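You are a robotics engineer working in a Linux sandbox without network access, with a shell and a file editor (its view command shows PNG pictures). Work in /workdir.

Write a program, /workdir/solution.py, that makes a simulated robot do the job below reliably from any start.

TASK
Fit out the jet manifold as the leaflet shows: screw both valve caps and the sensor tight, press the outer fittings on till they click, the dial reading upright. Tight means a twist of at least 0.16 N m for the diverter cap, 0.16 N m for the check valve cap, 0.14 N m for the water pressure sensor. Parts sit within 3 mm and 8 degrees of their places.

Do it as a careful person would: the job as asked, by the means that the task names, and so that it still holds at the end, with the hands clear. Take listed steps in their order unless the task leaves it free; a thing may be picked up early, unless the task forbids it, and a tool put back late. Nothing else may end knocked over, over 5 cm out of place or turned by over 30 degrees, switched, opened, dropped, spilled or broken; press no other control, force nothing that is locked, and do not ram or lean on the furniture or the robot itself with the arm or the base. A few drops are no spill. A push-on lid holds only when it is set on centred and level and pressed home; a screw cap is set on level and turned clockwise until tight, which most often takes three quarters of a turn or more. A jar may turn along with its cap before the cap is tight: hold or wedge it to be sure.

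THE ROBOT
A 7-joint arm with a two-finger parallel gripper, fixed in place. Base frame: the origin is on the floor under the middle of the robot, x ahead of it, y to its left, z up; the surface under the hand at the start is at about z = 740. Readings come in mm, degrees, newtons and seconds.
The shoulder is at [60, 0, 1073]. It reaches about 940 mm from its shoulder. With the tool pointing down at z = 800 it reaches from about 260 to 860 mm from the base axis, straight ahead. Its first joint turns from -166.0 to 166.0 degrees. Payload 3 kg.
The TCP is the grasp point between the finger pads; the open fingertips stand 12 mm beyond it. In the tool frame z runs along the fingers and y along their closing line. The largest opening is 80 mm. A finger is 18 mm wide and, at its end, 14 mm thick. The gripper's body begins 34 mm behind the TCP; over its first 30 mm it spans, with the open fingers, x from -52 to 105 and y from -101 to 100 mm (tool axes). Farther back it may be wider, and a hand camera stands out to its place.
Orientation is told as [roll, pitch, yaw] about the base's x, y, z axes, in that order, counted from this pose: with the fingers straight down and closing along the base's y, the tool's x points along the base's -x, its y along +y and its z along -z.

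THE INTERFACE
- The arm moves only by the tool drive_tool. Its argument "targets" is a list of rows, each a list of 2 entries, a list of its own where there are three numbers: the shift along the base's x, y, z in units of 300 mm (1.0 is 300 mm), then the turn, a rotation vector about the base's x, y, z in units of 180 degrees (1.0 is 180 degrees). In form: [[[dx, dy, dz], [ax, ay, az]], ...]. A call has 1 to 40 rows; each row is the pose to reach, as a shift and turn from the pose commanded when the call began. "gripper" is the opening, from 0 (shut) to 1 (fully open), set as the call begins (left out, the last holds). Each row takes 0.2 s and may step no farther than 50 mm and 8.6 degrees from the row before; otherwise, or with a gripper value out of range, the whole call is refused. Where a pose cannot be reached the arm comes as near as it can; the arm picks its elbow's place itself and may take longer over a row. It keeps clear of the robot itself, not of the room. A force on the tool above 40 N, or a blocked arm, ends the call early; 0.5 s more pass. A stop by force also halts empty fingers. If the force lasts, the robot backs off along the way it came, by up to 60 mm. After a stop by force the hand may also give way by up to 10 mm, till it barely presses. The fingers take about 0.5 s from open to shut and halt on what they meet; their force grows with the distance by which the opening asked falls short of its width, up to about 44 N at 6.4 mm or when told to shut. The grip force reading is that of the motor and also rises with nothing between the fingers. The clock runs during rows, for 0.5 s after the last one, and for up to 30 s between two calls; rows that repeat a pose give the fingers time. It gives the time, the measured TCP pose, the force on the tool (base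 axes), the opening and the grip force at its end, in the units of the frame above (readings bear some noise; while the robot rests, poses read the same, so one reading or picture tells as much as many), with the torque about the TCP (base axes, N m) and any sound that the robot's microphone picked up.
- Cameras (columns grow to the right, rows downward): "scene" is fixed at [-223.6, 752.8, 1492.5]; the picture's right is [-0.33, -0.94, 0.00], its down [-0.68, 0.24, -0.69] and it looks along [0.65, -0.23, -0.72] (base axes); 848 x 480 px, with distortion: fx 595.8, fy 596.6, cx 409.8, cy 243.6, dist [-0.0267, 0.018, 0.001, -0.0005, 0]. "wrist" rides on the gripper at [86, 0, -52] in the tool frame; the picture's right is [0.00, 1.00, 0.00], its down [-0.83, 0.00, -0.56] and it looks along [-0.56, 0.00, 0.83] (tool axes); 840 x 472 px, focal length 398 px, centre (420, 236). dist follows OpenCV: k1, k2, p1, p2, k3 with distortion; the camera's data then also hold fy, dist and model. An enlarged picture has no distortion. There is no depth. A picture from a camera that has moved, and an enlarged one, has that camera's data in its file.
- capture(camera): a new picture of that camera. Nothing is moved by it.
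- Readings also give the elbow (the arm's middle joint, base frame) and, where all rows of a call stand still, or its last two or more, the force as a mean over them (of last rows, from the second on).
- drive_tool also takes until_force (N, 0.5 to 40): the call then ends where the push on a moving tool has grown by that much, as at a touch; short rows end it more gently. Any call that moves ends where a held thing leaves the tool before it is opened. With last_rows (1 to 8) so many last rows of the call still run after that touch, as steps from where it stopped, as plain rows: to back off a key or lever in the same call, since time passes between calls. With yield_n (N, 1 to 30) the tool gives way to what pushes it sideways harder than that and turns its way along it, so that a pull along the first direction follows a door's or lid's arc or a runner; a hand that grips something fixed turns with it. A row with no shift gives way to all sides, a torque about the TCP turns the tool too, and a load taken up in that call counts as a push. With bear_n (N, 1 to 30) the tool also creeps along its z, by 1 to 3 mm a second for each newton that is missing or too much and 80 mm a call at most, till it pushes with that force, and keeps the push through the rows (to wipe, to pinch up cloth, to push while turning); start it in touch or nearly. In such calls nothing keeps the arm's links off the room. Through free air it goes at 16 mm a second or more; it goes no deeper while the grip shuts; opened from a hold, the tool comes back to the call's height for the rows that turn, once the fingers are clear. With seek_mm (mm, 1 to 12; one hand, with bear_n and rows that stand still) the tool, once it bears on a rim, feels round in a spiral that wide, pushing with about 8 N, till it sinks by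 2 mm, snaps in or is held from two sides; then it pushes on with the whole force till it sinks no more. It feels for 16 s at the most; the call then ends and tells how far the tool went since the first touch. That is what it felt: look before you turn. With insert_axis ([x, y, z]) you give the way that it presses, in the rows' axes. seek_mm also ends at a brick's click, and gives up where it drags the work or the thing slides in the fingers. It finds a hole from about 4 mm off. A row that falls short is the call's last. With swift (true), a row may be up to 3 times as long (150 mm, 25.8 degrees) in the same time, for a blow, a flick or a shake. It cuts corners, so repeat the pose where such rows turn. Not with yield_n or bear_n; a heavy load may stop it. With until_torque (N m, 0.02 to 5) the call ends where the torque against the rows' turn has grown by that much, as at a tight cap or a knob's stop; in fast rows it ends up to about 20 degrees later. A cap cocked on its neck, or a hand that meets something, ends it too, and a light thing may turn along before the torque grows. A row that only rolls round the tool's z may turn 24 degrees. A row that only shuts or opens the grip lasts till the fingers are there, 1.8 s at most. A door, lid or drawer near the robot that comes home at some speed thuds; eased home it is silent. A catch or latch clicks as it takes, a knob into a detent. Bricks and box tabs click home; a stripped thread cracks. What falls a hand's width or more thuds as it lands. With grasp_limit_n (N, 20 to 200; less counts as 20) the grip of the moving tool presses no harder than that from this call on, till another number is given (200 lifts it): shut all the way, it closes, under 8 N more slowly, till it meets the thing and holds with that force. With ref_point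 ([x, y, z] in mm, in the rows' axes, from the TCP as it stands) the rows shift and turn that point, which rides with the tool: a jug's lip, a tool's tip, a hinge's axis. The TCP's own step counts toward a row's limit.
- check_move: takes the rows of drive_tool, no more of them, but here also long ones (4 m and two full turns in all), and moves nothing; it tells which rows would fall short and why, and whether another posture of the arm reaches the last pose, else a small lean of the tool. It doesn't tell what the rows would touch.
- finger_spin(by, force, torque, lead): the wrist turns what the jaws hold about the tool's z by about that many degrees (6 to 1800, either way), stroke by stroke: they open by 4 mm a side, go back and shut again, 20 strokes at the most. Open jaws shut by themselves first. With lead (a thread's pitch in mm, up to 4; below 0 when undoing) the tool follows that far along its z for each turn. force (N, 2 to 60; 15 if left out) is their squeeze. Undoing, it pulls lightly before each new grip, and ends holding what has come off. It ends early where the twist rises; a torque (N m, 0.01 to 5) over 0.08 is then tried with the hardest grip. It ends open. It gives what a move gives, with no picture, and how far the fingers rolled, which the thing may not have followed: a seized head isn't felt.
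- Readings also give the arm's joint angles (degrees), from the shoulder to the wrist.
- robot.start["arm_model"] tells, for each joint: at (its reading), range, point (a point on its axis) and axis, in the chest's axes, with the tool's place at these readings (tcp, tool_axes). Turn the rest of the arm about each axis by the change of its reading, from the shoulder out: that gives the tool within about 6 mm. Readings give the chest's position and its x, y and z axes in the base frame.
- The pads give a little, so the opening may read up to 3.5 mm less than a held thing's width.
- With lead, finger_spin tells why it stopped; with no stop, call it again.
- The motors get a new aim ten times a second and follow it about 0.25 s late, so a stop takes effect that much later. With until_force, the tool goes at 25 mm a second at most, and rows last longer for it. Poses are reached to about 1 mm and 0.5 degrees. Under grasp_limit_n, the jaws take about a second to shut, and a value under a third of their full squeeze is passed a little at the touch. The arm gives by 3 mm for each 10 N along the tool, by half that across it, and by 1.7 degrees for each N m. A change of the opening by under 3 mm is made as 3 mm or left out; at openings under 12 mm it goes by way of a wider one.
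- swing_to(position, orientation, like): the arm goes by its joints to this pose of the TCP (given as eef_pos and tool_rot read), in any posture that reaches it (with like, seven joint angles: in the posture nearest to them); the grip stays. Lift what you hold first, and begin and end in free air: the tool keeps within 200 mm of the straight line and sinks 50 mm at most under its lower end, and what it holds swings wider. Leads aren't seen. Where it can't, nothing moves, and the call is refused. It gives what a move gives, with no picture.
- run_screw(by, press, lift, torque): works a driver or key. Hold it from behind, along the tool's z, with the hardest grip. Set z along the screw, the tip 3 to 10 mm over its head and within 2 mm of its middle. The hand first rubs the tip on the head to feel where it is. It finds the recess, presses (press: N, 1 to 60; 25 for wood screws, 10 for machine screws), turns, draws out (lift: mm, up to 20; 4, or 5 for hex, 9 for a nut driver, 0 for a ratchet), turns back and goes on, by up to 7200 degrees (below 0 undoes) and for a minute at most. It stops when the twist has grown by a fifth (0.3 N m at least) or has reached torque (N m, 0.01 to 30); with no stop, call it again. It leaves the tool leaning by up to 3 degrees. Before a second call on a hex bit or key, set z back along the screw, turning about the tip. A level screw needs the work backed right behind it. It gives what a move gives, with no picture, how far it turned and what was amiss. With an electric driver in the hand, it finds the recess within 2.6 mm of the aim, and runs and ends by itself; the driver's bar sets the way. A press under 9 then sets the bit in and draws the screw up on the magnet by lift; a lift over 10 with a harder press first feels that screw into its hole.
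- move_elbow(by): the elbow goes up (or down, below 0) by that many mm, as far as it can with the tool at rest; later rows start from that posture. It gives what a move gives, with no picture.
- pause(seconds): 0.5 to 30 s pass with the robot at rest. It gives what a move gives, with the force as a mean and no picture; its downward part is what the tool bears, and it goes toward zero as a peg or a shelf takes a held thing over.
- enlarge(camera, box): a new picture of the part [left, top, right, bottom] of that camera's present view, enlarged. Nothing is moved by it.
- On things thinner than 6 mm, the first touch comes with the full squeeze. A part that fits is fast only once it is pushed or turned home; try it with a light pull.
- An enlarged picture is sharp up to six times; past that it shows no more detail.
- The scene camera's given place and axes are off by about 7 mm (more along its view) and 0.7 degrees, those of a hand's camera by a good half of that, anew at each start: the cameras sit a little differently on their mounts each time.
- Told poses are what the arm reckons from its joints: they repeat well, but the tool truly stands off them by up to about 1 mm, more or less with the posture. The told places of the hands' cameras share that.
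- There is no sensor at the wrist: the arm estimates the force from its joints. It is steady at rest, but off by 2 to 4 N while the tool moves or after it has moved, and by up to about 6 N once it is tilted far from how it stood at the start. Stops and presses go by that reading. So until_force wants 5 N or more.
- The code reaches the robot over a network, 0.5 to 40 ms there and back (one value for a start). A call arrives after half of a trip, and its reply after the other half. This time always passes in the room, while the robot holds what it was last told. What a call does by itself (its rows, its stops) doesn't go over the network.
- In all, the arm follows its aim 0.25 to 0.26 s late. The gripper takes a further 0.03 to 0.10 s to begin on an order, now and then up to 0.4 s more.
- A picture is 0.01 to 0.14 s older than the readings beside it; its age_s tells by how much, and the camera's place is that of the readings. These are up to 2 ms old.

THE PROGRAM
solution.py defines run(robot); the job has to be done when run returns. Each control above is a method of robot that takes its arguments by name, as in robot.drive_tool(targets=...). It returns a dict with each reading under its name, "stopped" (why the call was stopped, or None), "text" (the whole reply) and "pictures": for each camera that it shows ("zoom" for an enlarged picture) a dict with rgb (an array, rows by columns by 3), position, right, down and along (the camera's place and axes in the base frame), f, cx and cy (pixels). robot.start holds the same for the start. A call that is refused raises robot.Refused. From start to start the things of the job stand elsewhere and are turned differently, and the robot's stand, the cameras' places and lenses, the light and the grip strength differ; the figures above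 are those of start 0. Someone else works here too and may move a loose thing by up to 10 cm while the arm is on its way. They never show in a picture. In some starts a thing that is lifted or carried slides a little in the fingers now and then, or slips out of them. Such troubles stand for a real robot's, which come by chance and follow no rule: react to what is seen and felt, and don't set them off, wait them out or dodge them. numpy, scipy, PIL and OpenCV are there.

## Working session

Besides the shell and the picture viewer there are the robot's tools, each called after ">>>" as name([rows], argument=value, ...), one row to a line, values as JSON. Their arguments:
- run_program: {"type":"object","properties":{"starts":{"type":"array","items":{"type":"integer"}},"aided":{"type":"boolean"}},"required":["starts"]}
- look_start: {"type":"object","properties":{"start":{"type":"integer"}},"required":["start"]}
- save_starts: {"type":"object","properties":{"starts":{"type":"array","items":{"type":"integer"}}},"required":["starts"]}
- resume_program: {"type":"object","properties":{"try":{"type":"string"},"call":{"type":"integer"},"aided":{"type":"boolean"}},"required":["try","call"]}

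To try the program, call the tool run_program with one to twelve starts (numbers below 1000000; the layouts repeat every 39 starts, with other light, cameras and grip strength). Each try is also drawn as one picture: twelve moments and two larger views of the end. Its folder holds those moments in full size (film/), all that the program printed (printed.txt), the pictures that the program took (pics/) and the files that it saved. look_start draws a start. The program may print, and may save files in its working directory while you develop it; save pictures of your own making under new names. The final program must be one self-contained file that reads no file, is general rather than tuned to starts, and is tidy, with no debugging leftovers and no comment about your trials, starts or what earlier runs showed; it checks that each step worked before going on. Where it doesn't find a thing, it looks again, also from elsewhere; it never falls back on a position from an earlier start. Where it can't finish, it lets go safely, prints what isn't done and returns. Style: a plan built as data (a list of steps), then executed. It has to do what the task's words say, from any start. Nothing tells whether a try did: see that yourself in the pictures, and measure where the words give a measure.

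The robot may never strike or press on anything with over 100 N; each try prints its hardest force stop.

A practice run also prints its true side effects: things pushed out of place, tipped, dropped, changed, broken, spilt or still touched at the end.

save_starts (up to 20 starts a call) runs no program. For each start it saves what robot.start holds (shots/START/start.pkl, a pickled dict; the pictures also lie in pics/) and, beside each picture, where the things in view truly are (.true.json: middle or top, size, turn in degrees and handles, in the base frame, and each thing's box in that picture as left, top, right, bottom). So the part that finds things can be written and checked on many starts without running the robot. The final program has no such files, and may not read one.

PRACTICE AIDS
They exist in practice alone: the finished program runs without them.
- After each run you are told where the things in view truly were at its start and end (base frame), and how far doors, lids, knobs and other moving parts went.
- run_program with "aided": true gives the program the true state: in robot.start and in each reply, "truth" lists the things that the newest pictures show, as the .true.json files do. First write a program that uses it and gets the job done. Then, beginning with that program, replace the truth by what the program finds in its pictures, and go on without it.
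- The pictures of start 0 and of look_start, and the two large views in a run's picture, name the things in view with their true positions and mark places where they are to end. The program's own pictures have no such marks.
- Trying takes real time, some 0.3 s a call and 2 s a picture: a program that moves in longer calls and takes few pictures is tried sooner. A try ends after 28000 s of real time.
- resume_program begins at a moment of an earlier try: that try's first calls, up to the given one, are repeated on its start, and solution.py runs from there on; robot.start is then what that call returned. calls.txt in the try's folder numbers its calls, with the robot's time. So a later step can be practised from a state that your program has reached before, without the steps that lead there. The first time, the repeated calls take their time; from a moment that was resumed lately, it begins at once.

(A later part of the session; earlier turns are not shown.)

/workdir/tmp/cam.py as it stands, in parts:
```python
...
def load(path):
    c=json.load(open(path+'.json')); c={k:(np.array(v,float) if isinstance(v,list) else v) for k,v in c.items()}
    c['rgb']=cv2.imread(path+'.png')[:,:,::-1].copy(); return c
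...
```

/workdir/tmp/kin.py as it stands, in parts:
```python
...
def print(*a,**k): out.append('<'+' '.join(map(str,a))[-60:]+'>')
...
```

View /workdir/tmp/v.png

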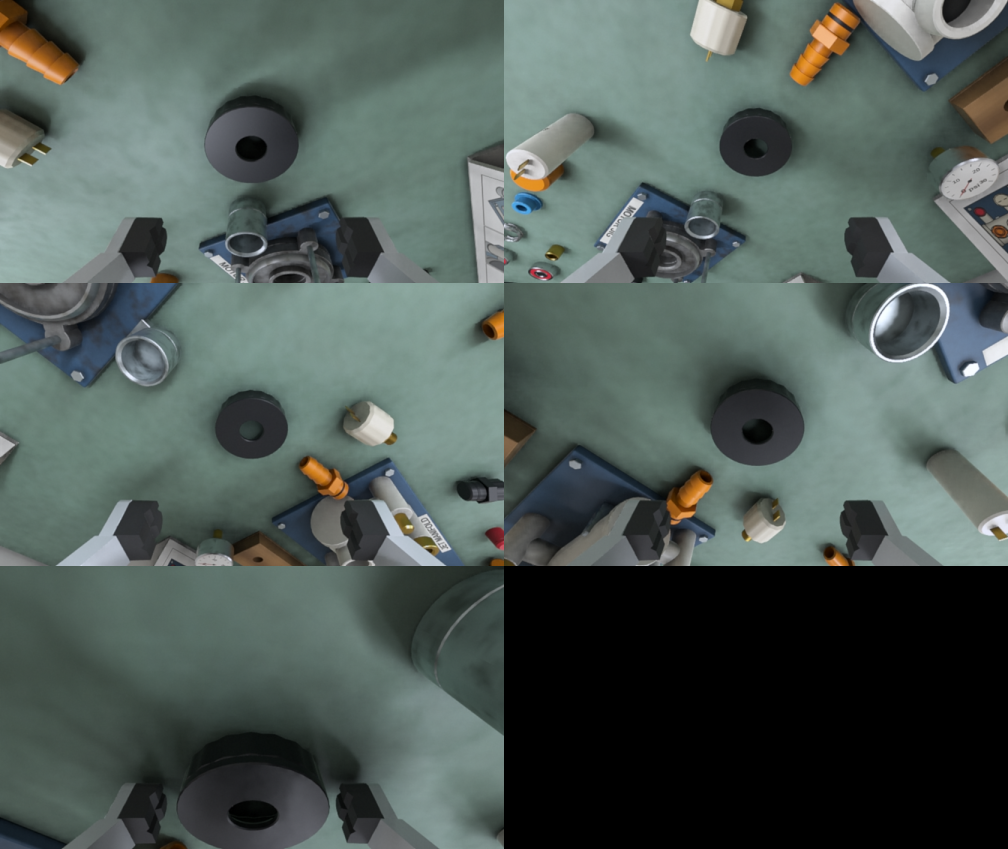

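>>> run_program(starts=[196,197,198,199,201,202,203,205,206])

```text
start 196: the program ran to its end; ended at 1170 s after 642 calls; force stops 0; side effects: none; picture: runs/030_start196/film.png
truly, at the start (base frame, mm): diverter gate middle [619.0, 343.0, 778.0], turned -37.0 degrees; stem gland middle [563.0, 160.0, 751.0], turned -141.0 degrees; check valve poppet middle [509.0, 241.0, 763.0], turned 62.0 degrees; coil spring middle [787.0, 407.0, 759.0], turned 58.0 degrees; diverter cap middle [423.0, 37.0, 748.0], turned 48.0 degrees; valve handwheel middle [759.0, 342.0, 752.0], turned -74.0 degrees; check valve cap middle [774.0, 264.0, 755.0], turned -28.0 degrees; hose barb middle [615.0, -70.0, 751.0], turned 82.0 degrees; hose barb middle [642.0, -14.0, 751.0], turned -103.0 degrees; hose barb middle [544.0, 374.0, 751.0], turned 42.0 degrees; blanking stopper middle [509.0, 82.0, 752.0], turned -77.0 degrees; pressure gauge middle [773.0, -43.0, 760.0], turned -54.0 degrees; water pressure sensor middle [685.0, -120.0, 755.0], turned 39.0 degrees; drain cap middle [562.0, 26.0, 750.0], turned -114.0 degrees
truly, at the end (base frame, mm): stem gland middle [666.0, 236.0, 811.0], turned -141.0 degrees; diverter cap middle [665.0, 236.0, 808.0], turned 95.0 degrees; valve handwheel middle [666.0, 236.0, 836.0], turned -179.0 degrees; check valve cap middle [665.0, 172.0, 815.0], turned -161.0 degrees; hose barb middle [665.0, 26.0, 824.0], turned 151.0 degrees; hose barb middle [665.0, 128.0, 824.0], turned -92.0 degrees; hose barb middle [665.0, 94.0, 824.0], turned -150.0 degrees; blanking stopper middle [665.0, 60.0, 816.0], turned -150.0 degrees; pressure gauge middle [717.0, 111.0, 806.0], turned -91.0 degrees; water pressure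 sensor middle [615.0, 77.0, 811.0], turned -128.0 degrees; drain cap middle [615.0, 26.0, 796.0], turned -84.0 degrees; gauge stand middle [787.0, 78.0, 748.0], turned -90.0 degrees; small capacitor middle [545.0, -197.0, 772.0], turned -90.0 degrees; manifold leaflet middle [944.0, 152.0, 873.0], turned -91.0 degrees
truly, parts that move: bench grinder switch turns from -7 (shut) to 7 (open) degrees: -7 at the start, -7 to -7 on the way, -7 at the end
diverter gate: the diverter gate is not where it was

start 197: the program ran to its end; ended at 1143 s after 598 calls; force stops 0; side effects: none; picture: runs/030_start197/film.png
truly, at the start (base frame, mm): diverter gate middle [375.0, 672.0, 778.0], turned -152.0 degrees; stem gland middle [230.0, 529.0, 751.0], turned -79.0 degrees; check valve poppet middle [281.0, 401.0, 763.0], turned 24.0 degrees; coil spring middle [441.0, 434.0, 759.0], turned -168.0 degrees; diverter cap middle [451.0, 196.0, 748.0], turned -45.0 degrees; valve handwheel middle [504.0, 363.0, 752.0], turned -91.0 degrees; check valve cap middle [169.0, 398.0, 755.0], turned -44.0 degrees; hose barb middle [382.0, 480.0, 751.0], turned -108.0 degrees; hose barb middle [465.0, 693.0, 751.0], turned 87.0 degrees; hose barb middle [553.0, 257.0, 751.0], turned -69.0 degrees; blanking stopper middle [437.0, 340.0, 752.0], turned 42.0 degrees; pressure gauge middle [580.0, 574.0, 760.0], turned 27.0 degrees; water pressure sensor middle [672.0, 340.0, 755.0], turned -52.0 degrees; drain cap middle [611.0, 369.0, 750.0], turned 160.0 degrees
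truly, at the end (base frame, mm): stem gland middle [445.0, 567.0, 811.0], turned -93.0 degrees; diverter cap middle [445.0, 566.0, 808.0], turned 18.0 degrees; valve handwheel middle [445.0, 567.0, 836.0], turned 90.0 degrees; check valve cap middle [490.0, 521.0, 815.0], turned -133.0 degrees; hose barb middle [593.0, 418.0, 824.0], turned -158.0 degrees; hose barb middle [521.0, 490.0, 824.0], turned -104.0 degrees; hose barb middle [545.0, 466.0, 824.0], turned -104.0 degrees; blanking stopper middle [569.0, 442.0, 816.0], turned -105.0 degrees; pressure gauge middle [570.0, 515.0, 806.0], turned -45.0 degrees; water pressure sensor middle [522.0, 419.0, 811.0], turned -120.0 degrees; drain cap middle [558.0, 383.0, 796.0], turned 115.0 degrees; gauge stand middle [647.0, 536.0, 748.0], turned -42.0 degrees; small capacitor middle [666.0, 175.0, 772.0], turned -45.0 degrees; manifold leaflet middle [671.0, 716.0, 873.0], turned -43.0 degrees

start 198: the program ran to its end; ended at 1199 s after 627 calls; force stops 0; side effects: none; picture: runs/030_start198/film.png
truly, at the start (base frame, mm): diverter gate middle [281.0, 751.0, 778.0], turned -35.0 degrees; stem gland middle [416.0, 746.0, 751.0], turned -39.0 degrees; check valve poppet middle [303.0, 836.0, 763.0], turned -48.0 degrees; coil spring middle [127.0, 696.0, 759.0], turned 66.0 degrees; diverter cap middle [525.0, 471.0, 748.0], turned -154.0 degrees; valve handwheel middle [314.0, 549.0, 752.0], turned -101.0 degrees; check valve cap middle [195.0, 680.0, 755.0], turned 119.0 degrees; hose barb middle [84.0, 547.0, 751.0], turned 144.0 degrees; hose barb middle [270.0, 430.0, 751.0], turned -108.0 degrees; hose barb middle [383.0, 402.0, 751.0], turned -92.0 degrees; blanking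 stopper middle [617.0, 408.0, 752.0], turned -42.0 degrees; pressure gauge middle [233.0, 604.0, 760.0], turned -62.0 degrees; water pressure sensor middle [528.0, 342.0, 755.0], turned 121.0 degrees; drain cap middle [565.0, 539.0, 750.0], turned 96.0 degrees
truly, at the end (base frame, mm): stem gland middle [339.0, 673.0, 811.0], turned 155.0 degrees; diverter cap middle [339.0, 673.0, 808.0], turned 163.0 degrees; valve handwheel middle [339.0, 673.0, 836.0], turned -136.0 degrees; check valve cap middle [384.0, 627.0, 815.0], turned -28.0 degrees; hose barb middle [487.0, 524.0, 824.0], turned -165.0 degrees; hose barb middle [439.0, 572.0, 824.0], turned -104.0 degrees; hose barb middle [415.0, 596.0, 824.0], turned -104.0 degrees; blanking stopper middle [463.0, 548.0, 816.0], turned -105.0 degrees; pressure gauge middle [464.0, 621.0, 806.0], turned -47.0 degrees; water pressure sensor middle [416.0, 525.0, 811.0], turned -91.0 degrees; drain cap middle [452.0, 489.0, 796.0], turned 20.0 degrees; gauge stand middle [537.0, 647.0, 748.0], turned -45.0 degrees; small capacitor middle [560.0, 282.0, 772.0], turned -45.0 degrees; manifold leaflet middle [584.0, 822.0, 873.0], turned -45.0 degrees
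truly, parts that move: bench grinder switch turns from -7 (shut) to 7 (open) degrees: -7 at the start, -7 to -7 on the way, -7 at the end; bench grinder wheels turns from 0 (shut) to 180 (open) degrees: 0 at the start, 0 to 0 on the way, 0 at the end

start 199: the program ran to its end; ended at 1141 s after 581 calls; force stops 0; side effects: none; picture: runs/030_start199/film.png
truly, at the start (base frame, mm): diverter gate middle [434.0, 111.0, 778.0], turned 113.0 degrees; stem gland middle [543.0, 113.0, 751.0], turned -123.0 degrees; check valve poppet middle [746.0, 252.0, 763.0], turned 94.0 degrees; coil spring middle [781.0, 162.0, 759.0], turned -18.0 degrees; diverter cap middle [631.0, -161.0, 748.0], turned -125.0 degrees; valve handwheel middle [804.0, 231.0, 752.0], turned 4.0 degrees; check valve cap middle [422.0, 222.0, 755.0], turned 122.0 degrees; hose barb middle [601.0, 296.0, 751.0], turned 145.0 degrees; hose barb middle [500.0, -96.0, 751.0], turned -4.0 degrees; hose barb middle [547.0, 234.0, 751.0], turned 95.0 degrees; blanking stopper middle [739.0, -137.0, 752.0], turned -63.0 degrees; pressure gauge middle [531.0, 28.0, 760.0], turned -163.0 degrees; water pressure sensor middle [718.0, -197.0, 755.0], turned -99.0 degrees; drain cap middle [809.0, -216.0, 750.0], turned -98.0 degrees; small capacitor middle [545.0, -297.0, 772.0], turned -90.0 degrees; capacitor boot middle [535.0, -360.0, 751.0], turned -90.0 degrees
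truly, at the end (base frame, mm): stem gland middle [665.0, 136.0, 811.0], turned 105.0 degrees; diverter cap middle [665.0, 136.0, 808.0], turned -91.0 degrees; valve handwheel middle [666.0, 136.0, 836.0], turned 179.0 degrees; check valve cap middle [665.0, 72.0, 815.0], turned 34.0 degrees; hose barb middle [665.0, 28.0, 824.0], turned -152.0 degrees; hose barb middle [665.0, -6.0, 824.0], turned -149.0 degrees; hose barb middle [665.0, -74.0, 824.0], turned 151.0 degrees; blanking stopper middle [665.0, -40.0, 816.0], turned -150.0 degrees; pressure gauge middle [717.0, 11.0, 806.0], turned -93.0 degrees; water pressure sensor middle [615.0, -23.0, 811.0], turned -135.0 degrees; drain cap middle [615.0, -74.0, 796.0], turned -69.0 degrees; gauge stand middle [787.0, -22.0, 748.0], turned -90.0 degrees; small capacitor middle [545.0, -297.0, 772.0], turned -90.0 degrees; manifold leaflet middle [944.0, 68.0, 873.0], turned -90.0 degrees

start 201: the program ran to its end; ended at 1321 s after 734 calls; force stops 0; side effects: none; picture: runs/030_start201/film.png
truly, at the start (base frame, mm): diverter gate middle [668.0, 383.0, 778.0], turned -34.0 degrees; stem gland middle [506.0, 164.0, 751.0], turned 40.0 degrees; check valve poppet middle [490.0, 415.0, 763.0], turned 158.0 degrees; coil spring middle [422.0, 183.0, 759.0], turned 148.0 degrees; diverter cap middle [711.0, 25.0, 748.0], turned 106.0 degrees; valve handwheel middle [786.0, 432.0, 752.0], turned 146.0 degrees; check valve cap middle [565.0, 376.0, 755.0], turned -34.0 degrees; hose barb middle [547.0, -2.0, 751.0], turned 141.0 degrees; hose barb middle [710.0, -79.0, 751.0], turned 177.0 degrees; hose barb middle [549.0, 91.0, 751.0], turned -75.0 degrees; blanking stopper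 middle [502.0, -87.0, 752.0], turned -96.0 degrees; pressure gauge middle [744.0, 225.0, 760.0], turned 97.0 degrees; water pressure sensor middle [784.0, 333.0, 755.0], turned 86.0 degrees; drain cap middle [583.0, 272.0, 750.0], turned 168.0 degrees; small capacitor middle [545.0, -147.0, 772.0], turned -90.0 degrees; capacitor boot middle [535.0, -210.0, 751.0], turned -90.0 degrees
truly, at the end (base frame, mm): stem gland middle [665.0, 286.0, 811.0], turned 70.0 degrees; diverter cap middle [665.0, 286.0, 808.0], turned -115.0 degrees; valve handwheel middle [666.0, 286.0, 836.0], turned -90.0 degrees; check valve cap middle [665.0, 222.0, 815.0], turned -60.0 degrees; hose barb middle [665.0, 144.0, 824.0], turned -147.0 degrees; hose barb middle [665.0, 178.0, 824.0], turned -151.0 degrees; hose barb middle [665.0, 76.0, 824.0], turned 149.0 degrees; blanking stopper middle [665.0, 110.0, 816.0], turned -150.0 degrees; pressure gauge middle [717.0, 161.0, 806.0], turned -88.0 degrees; water pressure sensor middle [615.0, 127.0, 811.0], turned 155.0 degrees; drain cap middle [615.0, 76.0, 796.0], turned -177.0 degrees; gauge stand middle [787.0, 128.0, 748.0], turned -90.0 degrees; small capacitor middle [545.0, -147.0, 772.0], turned -90.0 degrees; manifold leaflet middle [944.0, 218.0, 873.0], turned -90.0 degrees
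blanking stopper: the blanking stopper is not where it was
blanking stopper: found no way to take the blanking stopper
pressure gauge: the pressure gauge did not click

start 202: the program ran to its end; ended at 1178 s after 626 calls; force stops 0; side effects: none; picture: runs/030_start202/film.png
truly, at the start (base frame, mm): diverter gate middle [584.0, -127.0, 778.0], turned -144.0 degrees; stem gland middle [647.0, 161.0, 751.0], turned -15.0 degrees; check valve poppet middle [574.0, 122.0, 763.0], turned -73.0 degrees; coil spring middle [839.0, 139.0, 759.0], turned 118.0 degrees; diverter cap middle [506.0, -292.0, 748.0], turned -9.0 degrees; valve handwheel middle [749.0, 119.0, 752.0], turned -125.0 degrees; check valve cap middle [827.0, 13.0, 755.0], turned -141.0 degrees; hose barb middle [776.0, 220.0, 751.0], turned -7.0 degrees; hose barb middle [575.0, -228.0, 751.0], turned -175.0 degrees; hose barb middle [769.0, -211.0, 751.0], turned 104.0 degrees; blanking stopper middle [459.0, 110.0, 752.0], turned -80.0 degrees; pressure gauge middle [802.0, -122.0, 760.0], turned -40.0 degrees; water pressure sensor middle [737.0, -337.0, 755.0], turned 27.0 degrees; drain cap middle [625.0, -25.0, 750.0], turned -163.0 degrees; small capacitor middle [595.0, -397.0, 772.0], turned -90.0 degrees
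truly, at the end (base frame, mm): stem gland middle [715.0, 36.0, 811.0], turned -164.0 degrees; diverter cap middle [715.0, 36.0, 808.0], turned 22.0 degrees; valve handwheel middle [715.0, 36.0, 836.0], turned 135.0 degrees; check valve cap middle [715.0, -28.0, 815.0], turned -19.0 degrees; hose barb middle [715.0, -174.0, 824.0], turned 150.0 degrees; hose barb middle [715.0, -106.0, 824.0], turned -150.0 degrees; hose barb middle [715.0, -72.0, 824.0], turned -151.0 degrees; blanking stopper middle [715.0, -140.0, 816.0], turned -150.0 degrees; pressure gauge middle [767.0, -89.0, 806.0], turned -91.0 degrees; water pressure sensor middle [665.0, -123.0, 811.0], turned -142.0 degrees; drain cap middle [665.0, -174.0, 796.0], turned -136.0 degrees; gauge stand middle [837.0, -122.0, 748.0], turned -90.0 degrees; small capacitor middle [595.0, -397.0, 772.0], turned -90.0 degrees; manifold leaflet middle [994.0, -32.0, 873.0], turned -90.0 degrees
truly, parts that move: bench grinder switch turns from -7 (shut) to 7 (open) degrees: -7 at the start, -7 to -7 on the way, -7 at the end

start 203: the program ran to its end; ended at 1086 s after 564 calls; force stops 0; side effects: none; picture: runs/030_start203/film.png
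truly, at the start (base frame, mm): diverter gate middle [383.0, 157.0, 778.0], turned -148.0 degrees; stem gland middle [654.0, 234.0, 751.0], turned 53.0 degrees; check valve poppet middle [527.0, 235.0, 763.0], turned 11.0 degrees; coil spring middle [783.0, 20.0, 759.0], turned 158.0 degrees; diverter cap middle [650.0, -181.0, 748.0], turned -134.0 degrees; valve handwheel middle [570.0, 12.0, 752.0], turned -80.0 degrees; check valve cap middle [558.0, 144.0, 755.0], turned -123.0 degrees; hose barb middle [433.0, 31.0, 751.0], turned 64.0 degrees; hose barb middle [448.0, -143.0, 751.0], turned 74.0 degrees; hose barb middle [539.0, -257.0, 751.0], turned -132.0 degrees; blanking stopper middle [421.0, -67.0, 752.0], turned 84.0 degrees; pressure gauge middle [803.0, 155.0, 760.0], turned -32.0 degrees; water pressure sensor middle [531.0, -100.0, 755.0], turned -149.0 degrees; drain cap middle [749.0, -291.0, 750.0], turned 112.0 degrees; bench grinder switch middle [673.0, 580.0, 928.0], turned to -7.0 degrees (shut -7.0, open 7.0)
truly, at the end (base frame, mm): stem gland middle [665.0, 85.0, 811.0], turned 172.0 degrees; diverter cap middle [665.0, 86.0, 808.0], turned -72.0 degrees; valve handwheel middle [666.0, 86.0, 836.0], turned 90.0 degrees; check valve cap middle [665.0, 22.0, 815.0], turned -135.0 degrees; hose barb middle [665.0, -22.0, 824.0], turned 151.0 degrees; hose barb middle [665.0, -56.0, 824.0], turned -151.0 degrees; hose barb middle [665.0, -124.0, 824.0], turned -150.0 degrees; blanking stopper middle [665.0, -90.0, 816.0], turned -150.0 degrees; pressure gauge middle [717.0, -39.0, 806.0], turned -91.0 degrees; water pressure sensor middle [615.0, -73.0, 811.0], turned -121.0 degrees; drain cap middle [615.0, -124.0, 796.0], turned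 -128.0 degrees; gauge stand middle [787.0, -72.0, 748.0], turned -90.0 degrees; small capacitor middle [545.0, -347.0, 772.0], turned -90.0 degrees; manifold leaflet middle [944.0, 18.0, 873.0], turned -90.0 degrees
truly, parts that move: bench grinder switch turns from -7 (shut) to 7 (open) degrees: -7 at the start, -7 to -7 on the way, -7 at the end

start 205: the program ran to its end; ended at 1184 s after 632 calls; force stops 0; side effects: none; picture: runs/030_start205/film.png
truly, at the start (base frame, mm): diverter gate middle [479.0, 170.0, 778.0], turned -119.0 degrees; stem gland middle [598.0, 199.0, 751.0], turned 64.0 degrees; check valve poppet middle [574.0, 275.0, 763.0], turned -145.0 degrees; coil spring middle [612.0, 326.0, 759.0], turned -142.0 degrees; diverter cap middle [639.0, -43.0, 748.0], turned 34.0 degrees; valve handwheel middle [846.0, 280.0, 752.0], turned -47.0 degrees; check valve cap middle [470.0, 27.0, 755.0], turned 168.0 degrees; hose barb middle [712.0, 346.0, 751.0], turned -21.0 degrees; hose barb middle [516.0, 353.0, 751.0], turned -46.0 degrees; hose barb middle [854.0, -85.0, 751.0], turned 26.0 degrees; blanking stopper middle [727.0, -23.0, 752.0], turned 65.0 degrees; pressure gauge middle [792.0, 357.0, 760.0], turned -159.0 degrees; water pressure sensor middle [498.0, -113.0, 755.0], turned -13.0 degrees; drain cap middle [776.0, -100.0, 750.0], turned 101.0 degrees; small capacitor middle [595.0, -197.0, 772.0], turned -90.0 degrees; capacitor boot middle [585.0, -260.0, 751.0], turned -90.0 degrees
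truly, at the end (base frame, mm): stem gland middle [715.0, 236.0, 811.0], turned -176.0 degrees; diverter cap middle [715.0, 236.0, 808.0], turned 36.0 degrees; valve handwheel middle [716.0, 236.0, 836.0], turned 135.0 degrees; check valve cap middle [715.0, 172.0, 815.0], turned -132.0 degrees; hose barb middle [715.0, 26.0, 824.0], turned -151.0 degrees; hose barb middle [715.0, 128.0, 824.0], turned -150.0 degrees; hose barb middle [715.0, 94.0, 824.0], turned -149.0 degrees; blanking stopper middle [715.0, 60.0, 816.0], turned 149.0 degrees; pressure gauge middle [767.0, 111.0, 806.0], turned -90.0 degrees; water pressure sensor middle [665.0, 77.0, 811.0], turned -180.0 degrees; drain cap middle [665.0, 26.0, 796.0], turned -139.0 degrees; gauge stand middle [837.0, 78.0, 748.0], turned -90.0 degrees; small capacitor middle [595.0, -197.0, 772.0], turned -90.0 degrees; manifold leaflet middle [994.0, 168.0, 873.0], turned -90.0 degrees

start 206: the program ran to its end; ended at 1113 s after 582 calls; force stops 0; side effects: none; picture: runs/030_start206/film.png
truly, at the start (base frame, mm): diverter gate middle [495.0, 92.0, 778.0], turned -165.0 degrees; stem gland middle [674.0, 121.0, 751.0], turned -106.0 degrees; check valve poppet middle [577.0, 60.0, 763.0], turned -100.0 degrees; coil spring middle [555.0, -56.0, 759.0], turned -157.0 degrees; diverter cap middle [699.0, -243.0, 748.0], turned -28.0 degrees; valve handwheel middle [697.0, 187.0, 752.0], turned 90.0 degrees; check valve cap middle [454.0, -85.0, 755.0], turned 131.0 degrees; hose barb middle [686.0, -330.0, 751.0], turned 35.0 degrees; hose barb middle [580.0, -325.0, 751.0], turned -76.0 degrees; hose barb middle [439.0, -190.0, 751.0], turned 39.0 degrees; blanking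 stopper middle [801.0, -233.0, 752.0], turned 135.0 degrees; pressure gauge middle [794.0, -84.0, 763.0], turned -91.0 degrees; water pressure sensor middle [542.0, -202.0, 755.0], turned 174.0 degrees; drain cap middle [506.0, 16.0, 750.0], turned 110.0 degrees
truly, at the end (base frame, mm): stem gland middle [665.0, 36.0, 811.0], turned 148.0 degrees; diverter cap middle [665.0, 36.0, 808.0], turned 5.0 degrees; valve handwheel middle [666.0, 36.0, 836.0], turned 180.0 degrees; check valve cap middle [665.0, -28.0, 815.0], turned 89.0 degrees; hose barb middle [665.0, -106.0, 824.0], turned -150.0 degrees; hose barb middle [665.0, -174.0, 824.0], turned -149.0 degrees; hose barb middle [665.0, -72.0, 824.0], turned -151.0 degrees; blanking stopper middle [665.0, -140.0, 816.0], turned -140.0 degrees; pressure gauge middle [717.0, -89.0, 806.0], turned -89.0 degrees; water pressure sensor middle [615.0, -123.0, 811.0], turned -135.0 degrees; drain cap middle [615.0, -174.0, 796.0], turned -9.0 degrees; gauge stand middle [794.0, -120.0, 748.0], turned -91.0 degrees; small capacitor middle [545.0, -397.0, 772.0], turned -90.0 degrees; manifold leaflet middle [948.0, -71.0, 873.0], turned -91.0 degrees
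```

```bash
cd /workdir; python3 - <<'EOF'
import glob,json,cv2,numpy as np
fs=sorted(glob.glob('/workdir/runs/030_start201/pics/*_wrist.json'),key=lambda f:int(f.split('/')[-1].split('_')[0]))
sel=[]
for k,f in enumerate(fs):
    d=json.load(open(f)); n=int(f.split('/')[-1].split('_')[0])
    if 590<n<740: print(n,np.round(d['position']).astype(int),np.round(d['along'],2),end=' | ')
EOF
sed -n 520,600p runs/030_start201/calls.txt | awk '{printf "%s:%s:%s ", $1,$2,substr($4,1,3)}'
```

```text
596 [629 148 873] [ 0.71  0.1  -0.7 ] | 601 [542 203 843] [-0.67 -0.28 -0.69] | 613 [638  83 946] [ 0.46  0.46 -0.76] | 616 [ 534  198 1137] [ 0.34  0.   -0.94] | 619 [ 639  407 1061] [ 0.2  -0.43 -0.88] | 622 [ 423  306 1084] [ 0.18 -0.   -0.98] | 625 [ 423   27 1084] [ 0.17  0.   -0.98] | 628 [ 638  -25 1061] [ 0.2   0.43 -0.88] | 631 [ 671   27 1054] [ 0.31 -0.   -0.95] | 634 [ 629  315 1037] [ 0.44 -0.   -0.9 ] | 637 [392 251 938] [ 0.34 -0.41 -0.85] | 640 [390  88 938] [ 0.34  0.41 -0.85] | 645 [377 154 900] [ 0.55  0.1  -0.83] | 649 [377 154 830] [ 0.55  0.1  -0.83] | 656 [802 160 902] [-0.56  0.   -0.83] | 671 [716  50 945] [ 0.    0.65 -0.76] | 677 [349 348 901] [ 0.19 -0.19 -0.96] | 681 [385 310 856] [ 0.19 -0.2  -0.96] | 689 [517 153 839] [ 0.91 -0.25 -0.32] | 736 [505 128 946] [ 0.65 -0.   -0.76] | 520:931.9:dri 521:937.0:swi 522:937.9:dri 523:938.9:pau 524:939.0:cap 525:940.0:dri 526:940.8:swi 527:941.5:dri 528:942.6:pau 529:942.6:cap 530:943.7:dri 531:945.2:dri 532:946.4:dri 533:953.8:dri 534:954.8:dri 535:955.7:dri 536:956.6:dri 537:957.6:dri 538:958.5:dri 539:959.5:dri 540:960.4:dri 541:961.3:dri 542:962.3:dri 543:963.3:pau 544:964.0:dri 545:965.2:dri 546:966.2:pau 547:966.2:cap 548:968.5:dri 549:973.6:swi 550:974.8:dri 551:975.8:pau 552:975.8:cap 553:977.7:dri 554:979.9:dri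 555:980.7:dri 556:982.1:dri 557:983.2:dri 558:984.2:dri 559:985.7:dri 560:986.9:dri 561:991.1:swi 562:992.2:pau 563:992.2:cap 564:994.5:swi 565:995.5:pau 566:995.5:cap 567:998.2:swi 568:999.2:pau 569:999.2:cap 570:1001.6:swi 571:1002.6:pau 572:1002.7:cap 573:1005.1:swi 574:1006.2:pau 575:1006.2:cap 576:1008.5:swi 577:1009.5:pau 578:1009.5:cap 579:1012.6:swi 580:1013.6:pau 581:1013.6:cap 582:1015.9:swi 583:1017.0:pau 584:1017.0:cap 585:1024.1:swi 586:1025.1:pau 587:1025.2:cap 588:1028.5:swi 589:1029.5:pau 590:1029.5:cap 591:1033.6:dri 592:1035.4:swi 593:1036.4:pau 594:1036.4:cap 595:1037.3:dri 596:1039.2:dri 597:1040.3:pau 598:1040.3:cap 599:1041.7:dri 600:1042.6:dri 
```

```bash
cd /workdir && python3 - <<'EOF'
import glob,json,cv2,numpy as np
fs=sorted(glob.glob('/workdir/runs/030_start201/pics/*_wrist.json'),key=lambda f:int(f.split('/')[-1].split('_')[0]))
k=[int(f.split('/')[-1].split('_')[0]) for f in fs].index(596)
sel=fs[k-4:k+2]
for f in sel: d=json.load(open(f)); print(f.split('/')[-1],np.round(d['position']),np.round(d['along'],2),np.round(d['right'],2))
ims=[cv2.resize(cv2.imread(f[:-4]+'png'),None,fx=.7,fy=.7,interpolation=cv2.INTER_AREA) for f in sel]
cv2.imwrite('/workdir/tmp/v.png',np.vstack([np.hstack(ims[k:k+2]) for k in range(0,len(ims),2)]))
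EOF
```

```text
561_wrist.json [847. 258. 879.] [-0.69 -0.22 -0.69] [ 0.31 -0.95 -0.  ]
565_wrist.json [833. 253. 811.] [-0.69 -0.22 -0.69] [ 0.31 -0.95 -0.  ]
573_wrist.json [624. 148. 883.] [ 0.71  0.1  -0.69] [-0.14  0.99 -0.  ]
578_wrist.json [624. 147. 888.] [ 0.7   0.1  -0.71] [-0.14  0.99 -0.  ]
596_wrist.json [629. 148. 873.] [ 0.71  0.1  -0.7 ] [-0.14  0.99  0.  ]
601_wrist.json [542. 203. 843.] [-0.67 -0.28 -0.69] [ 0.39 -0.92 -0.  ]
```

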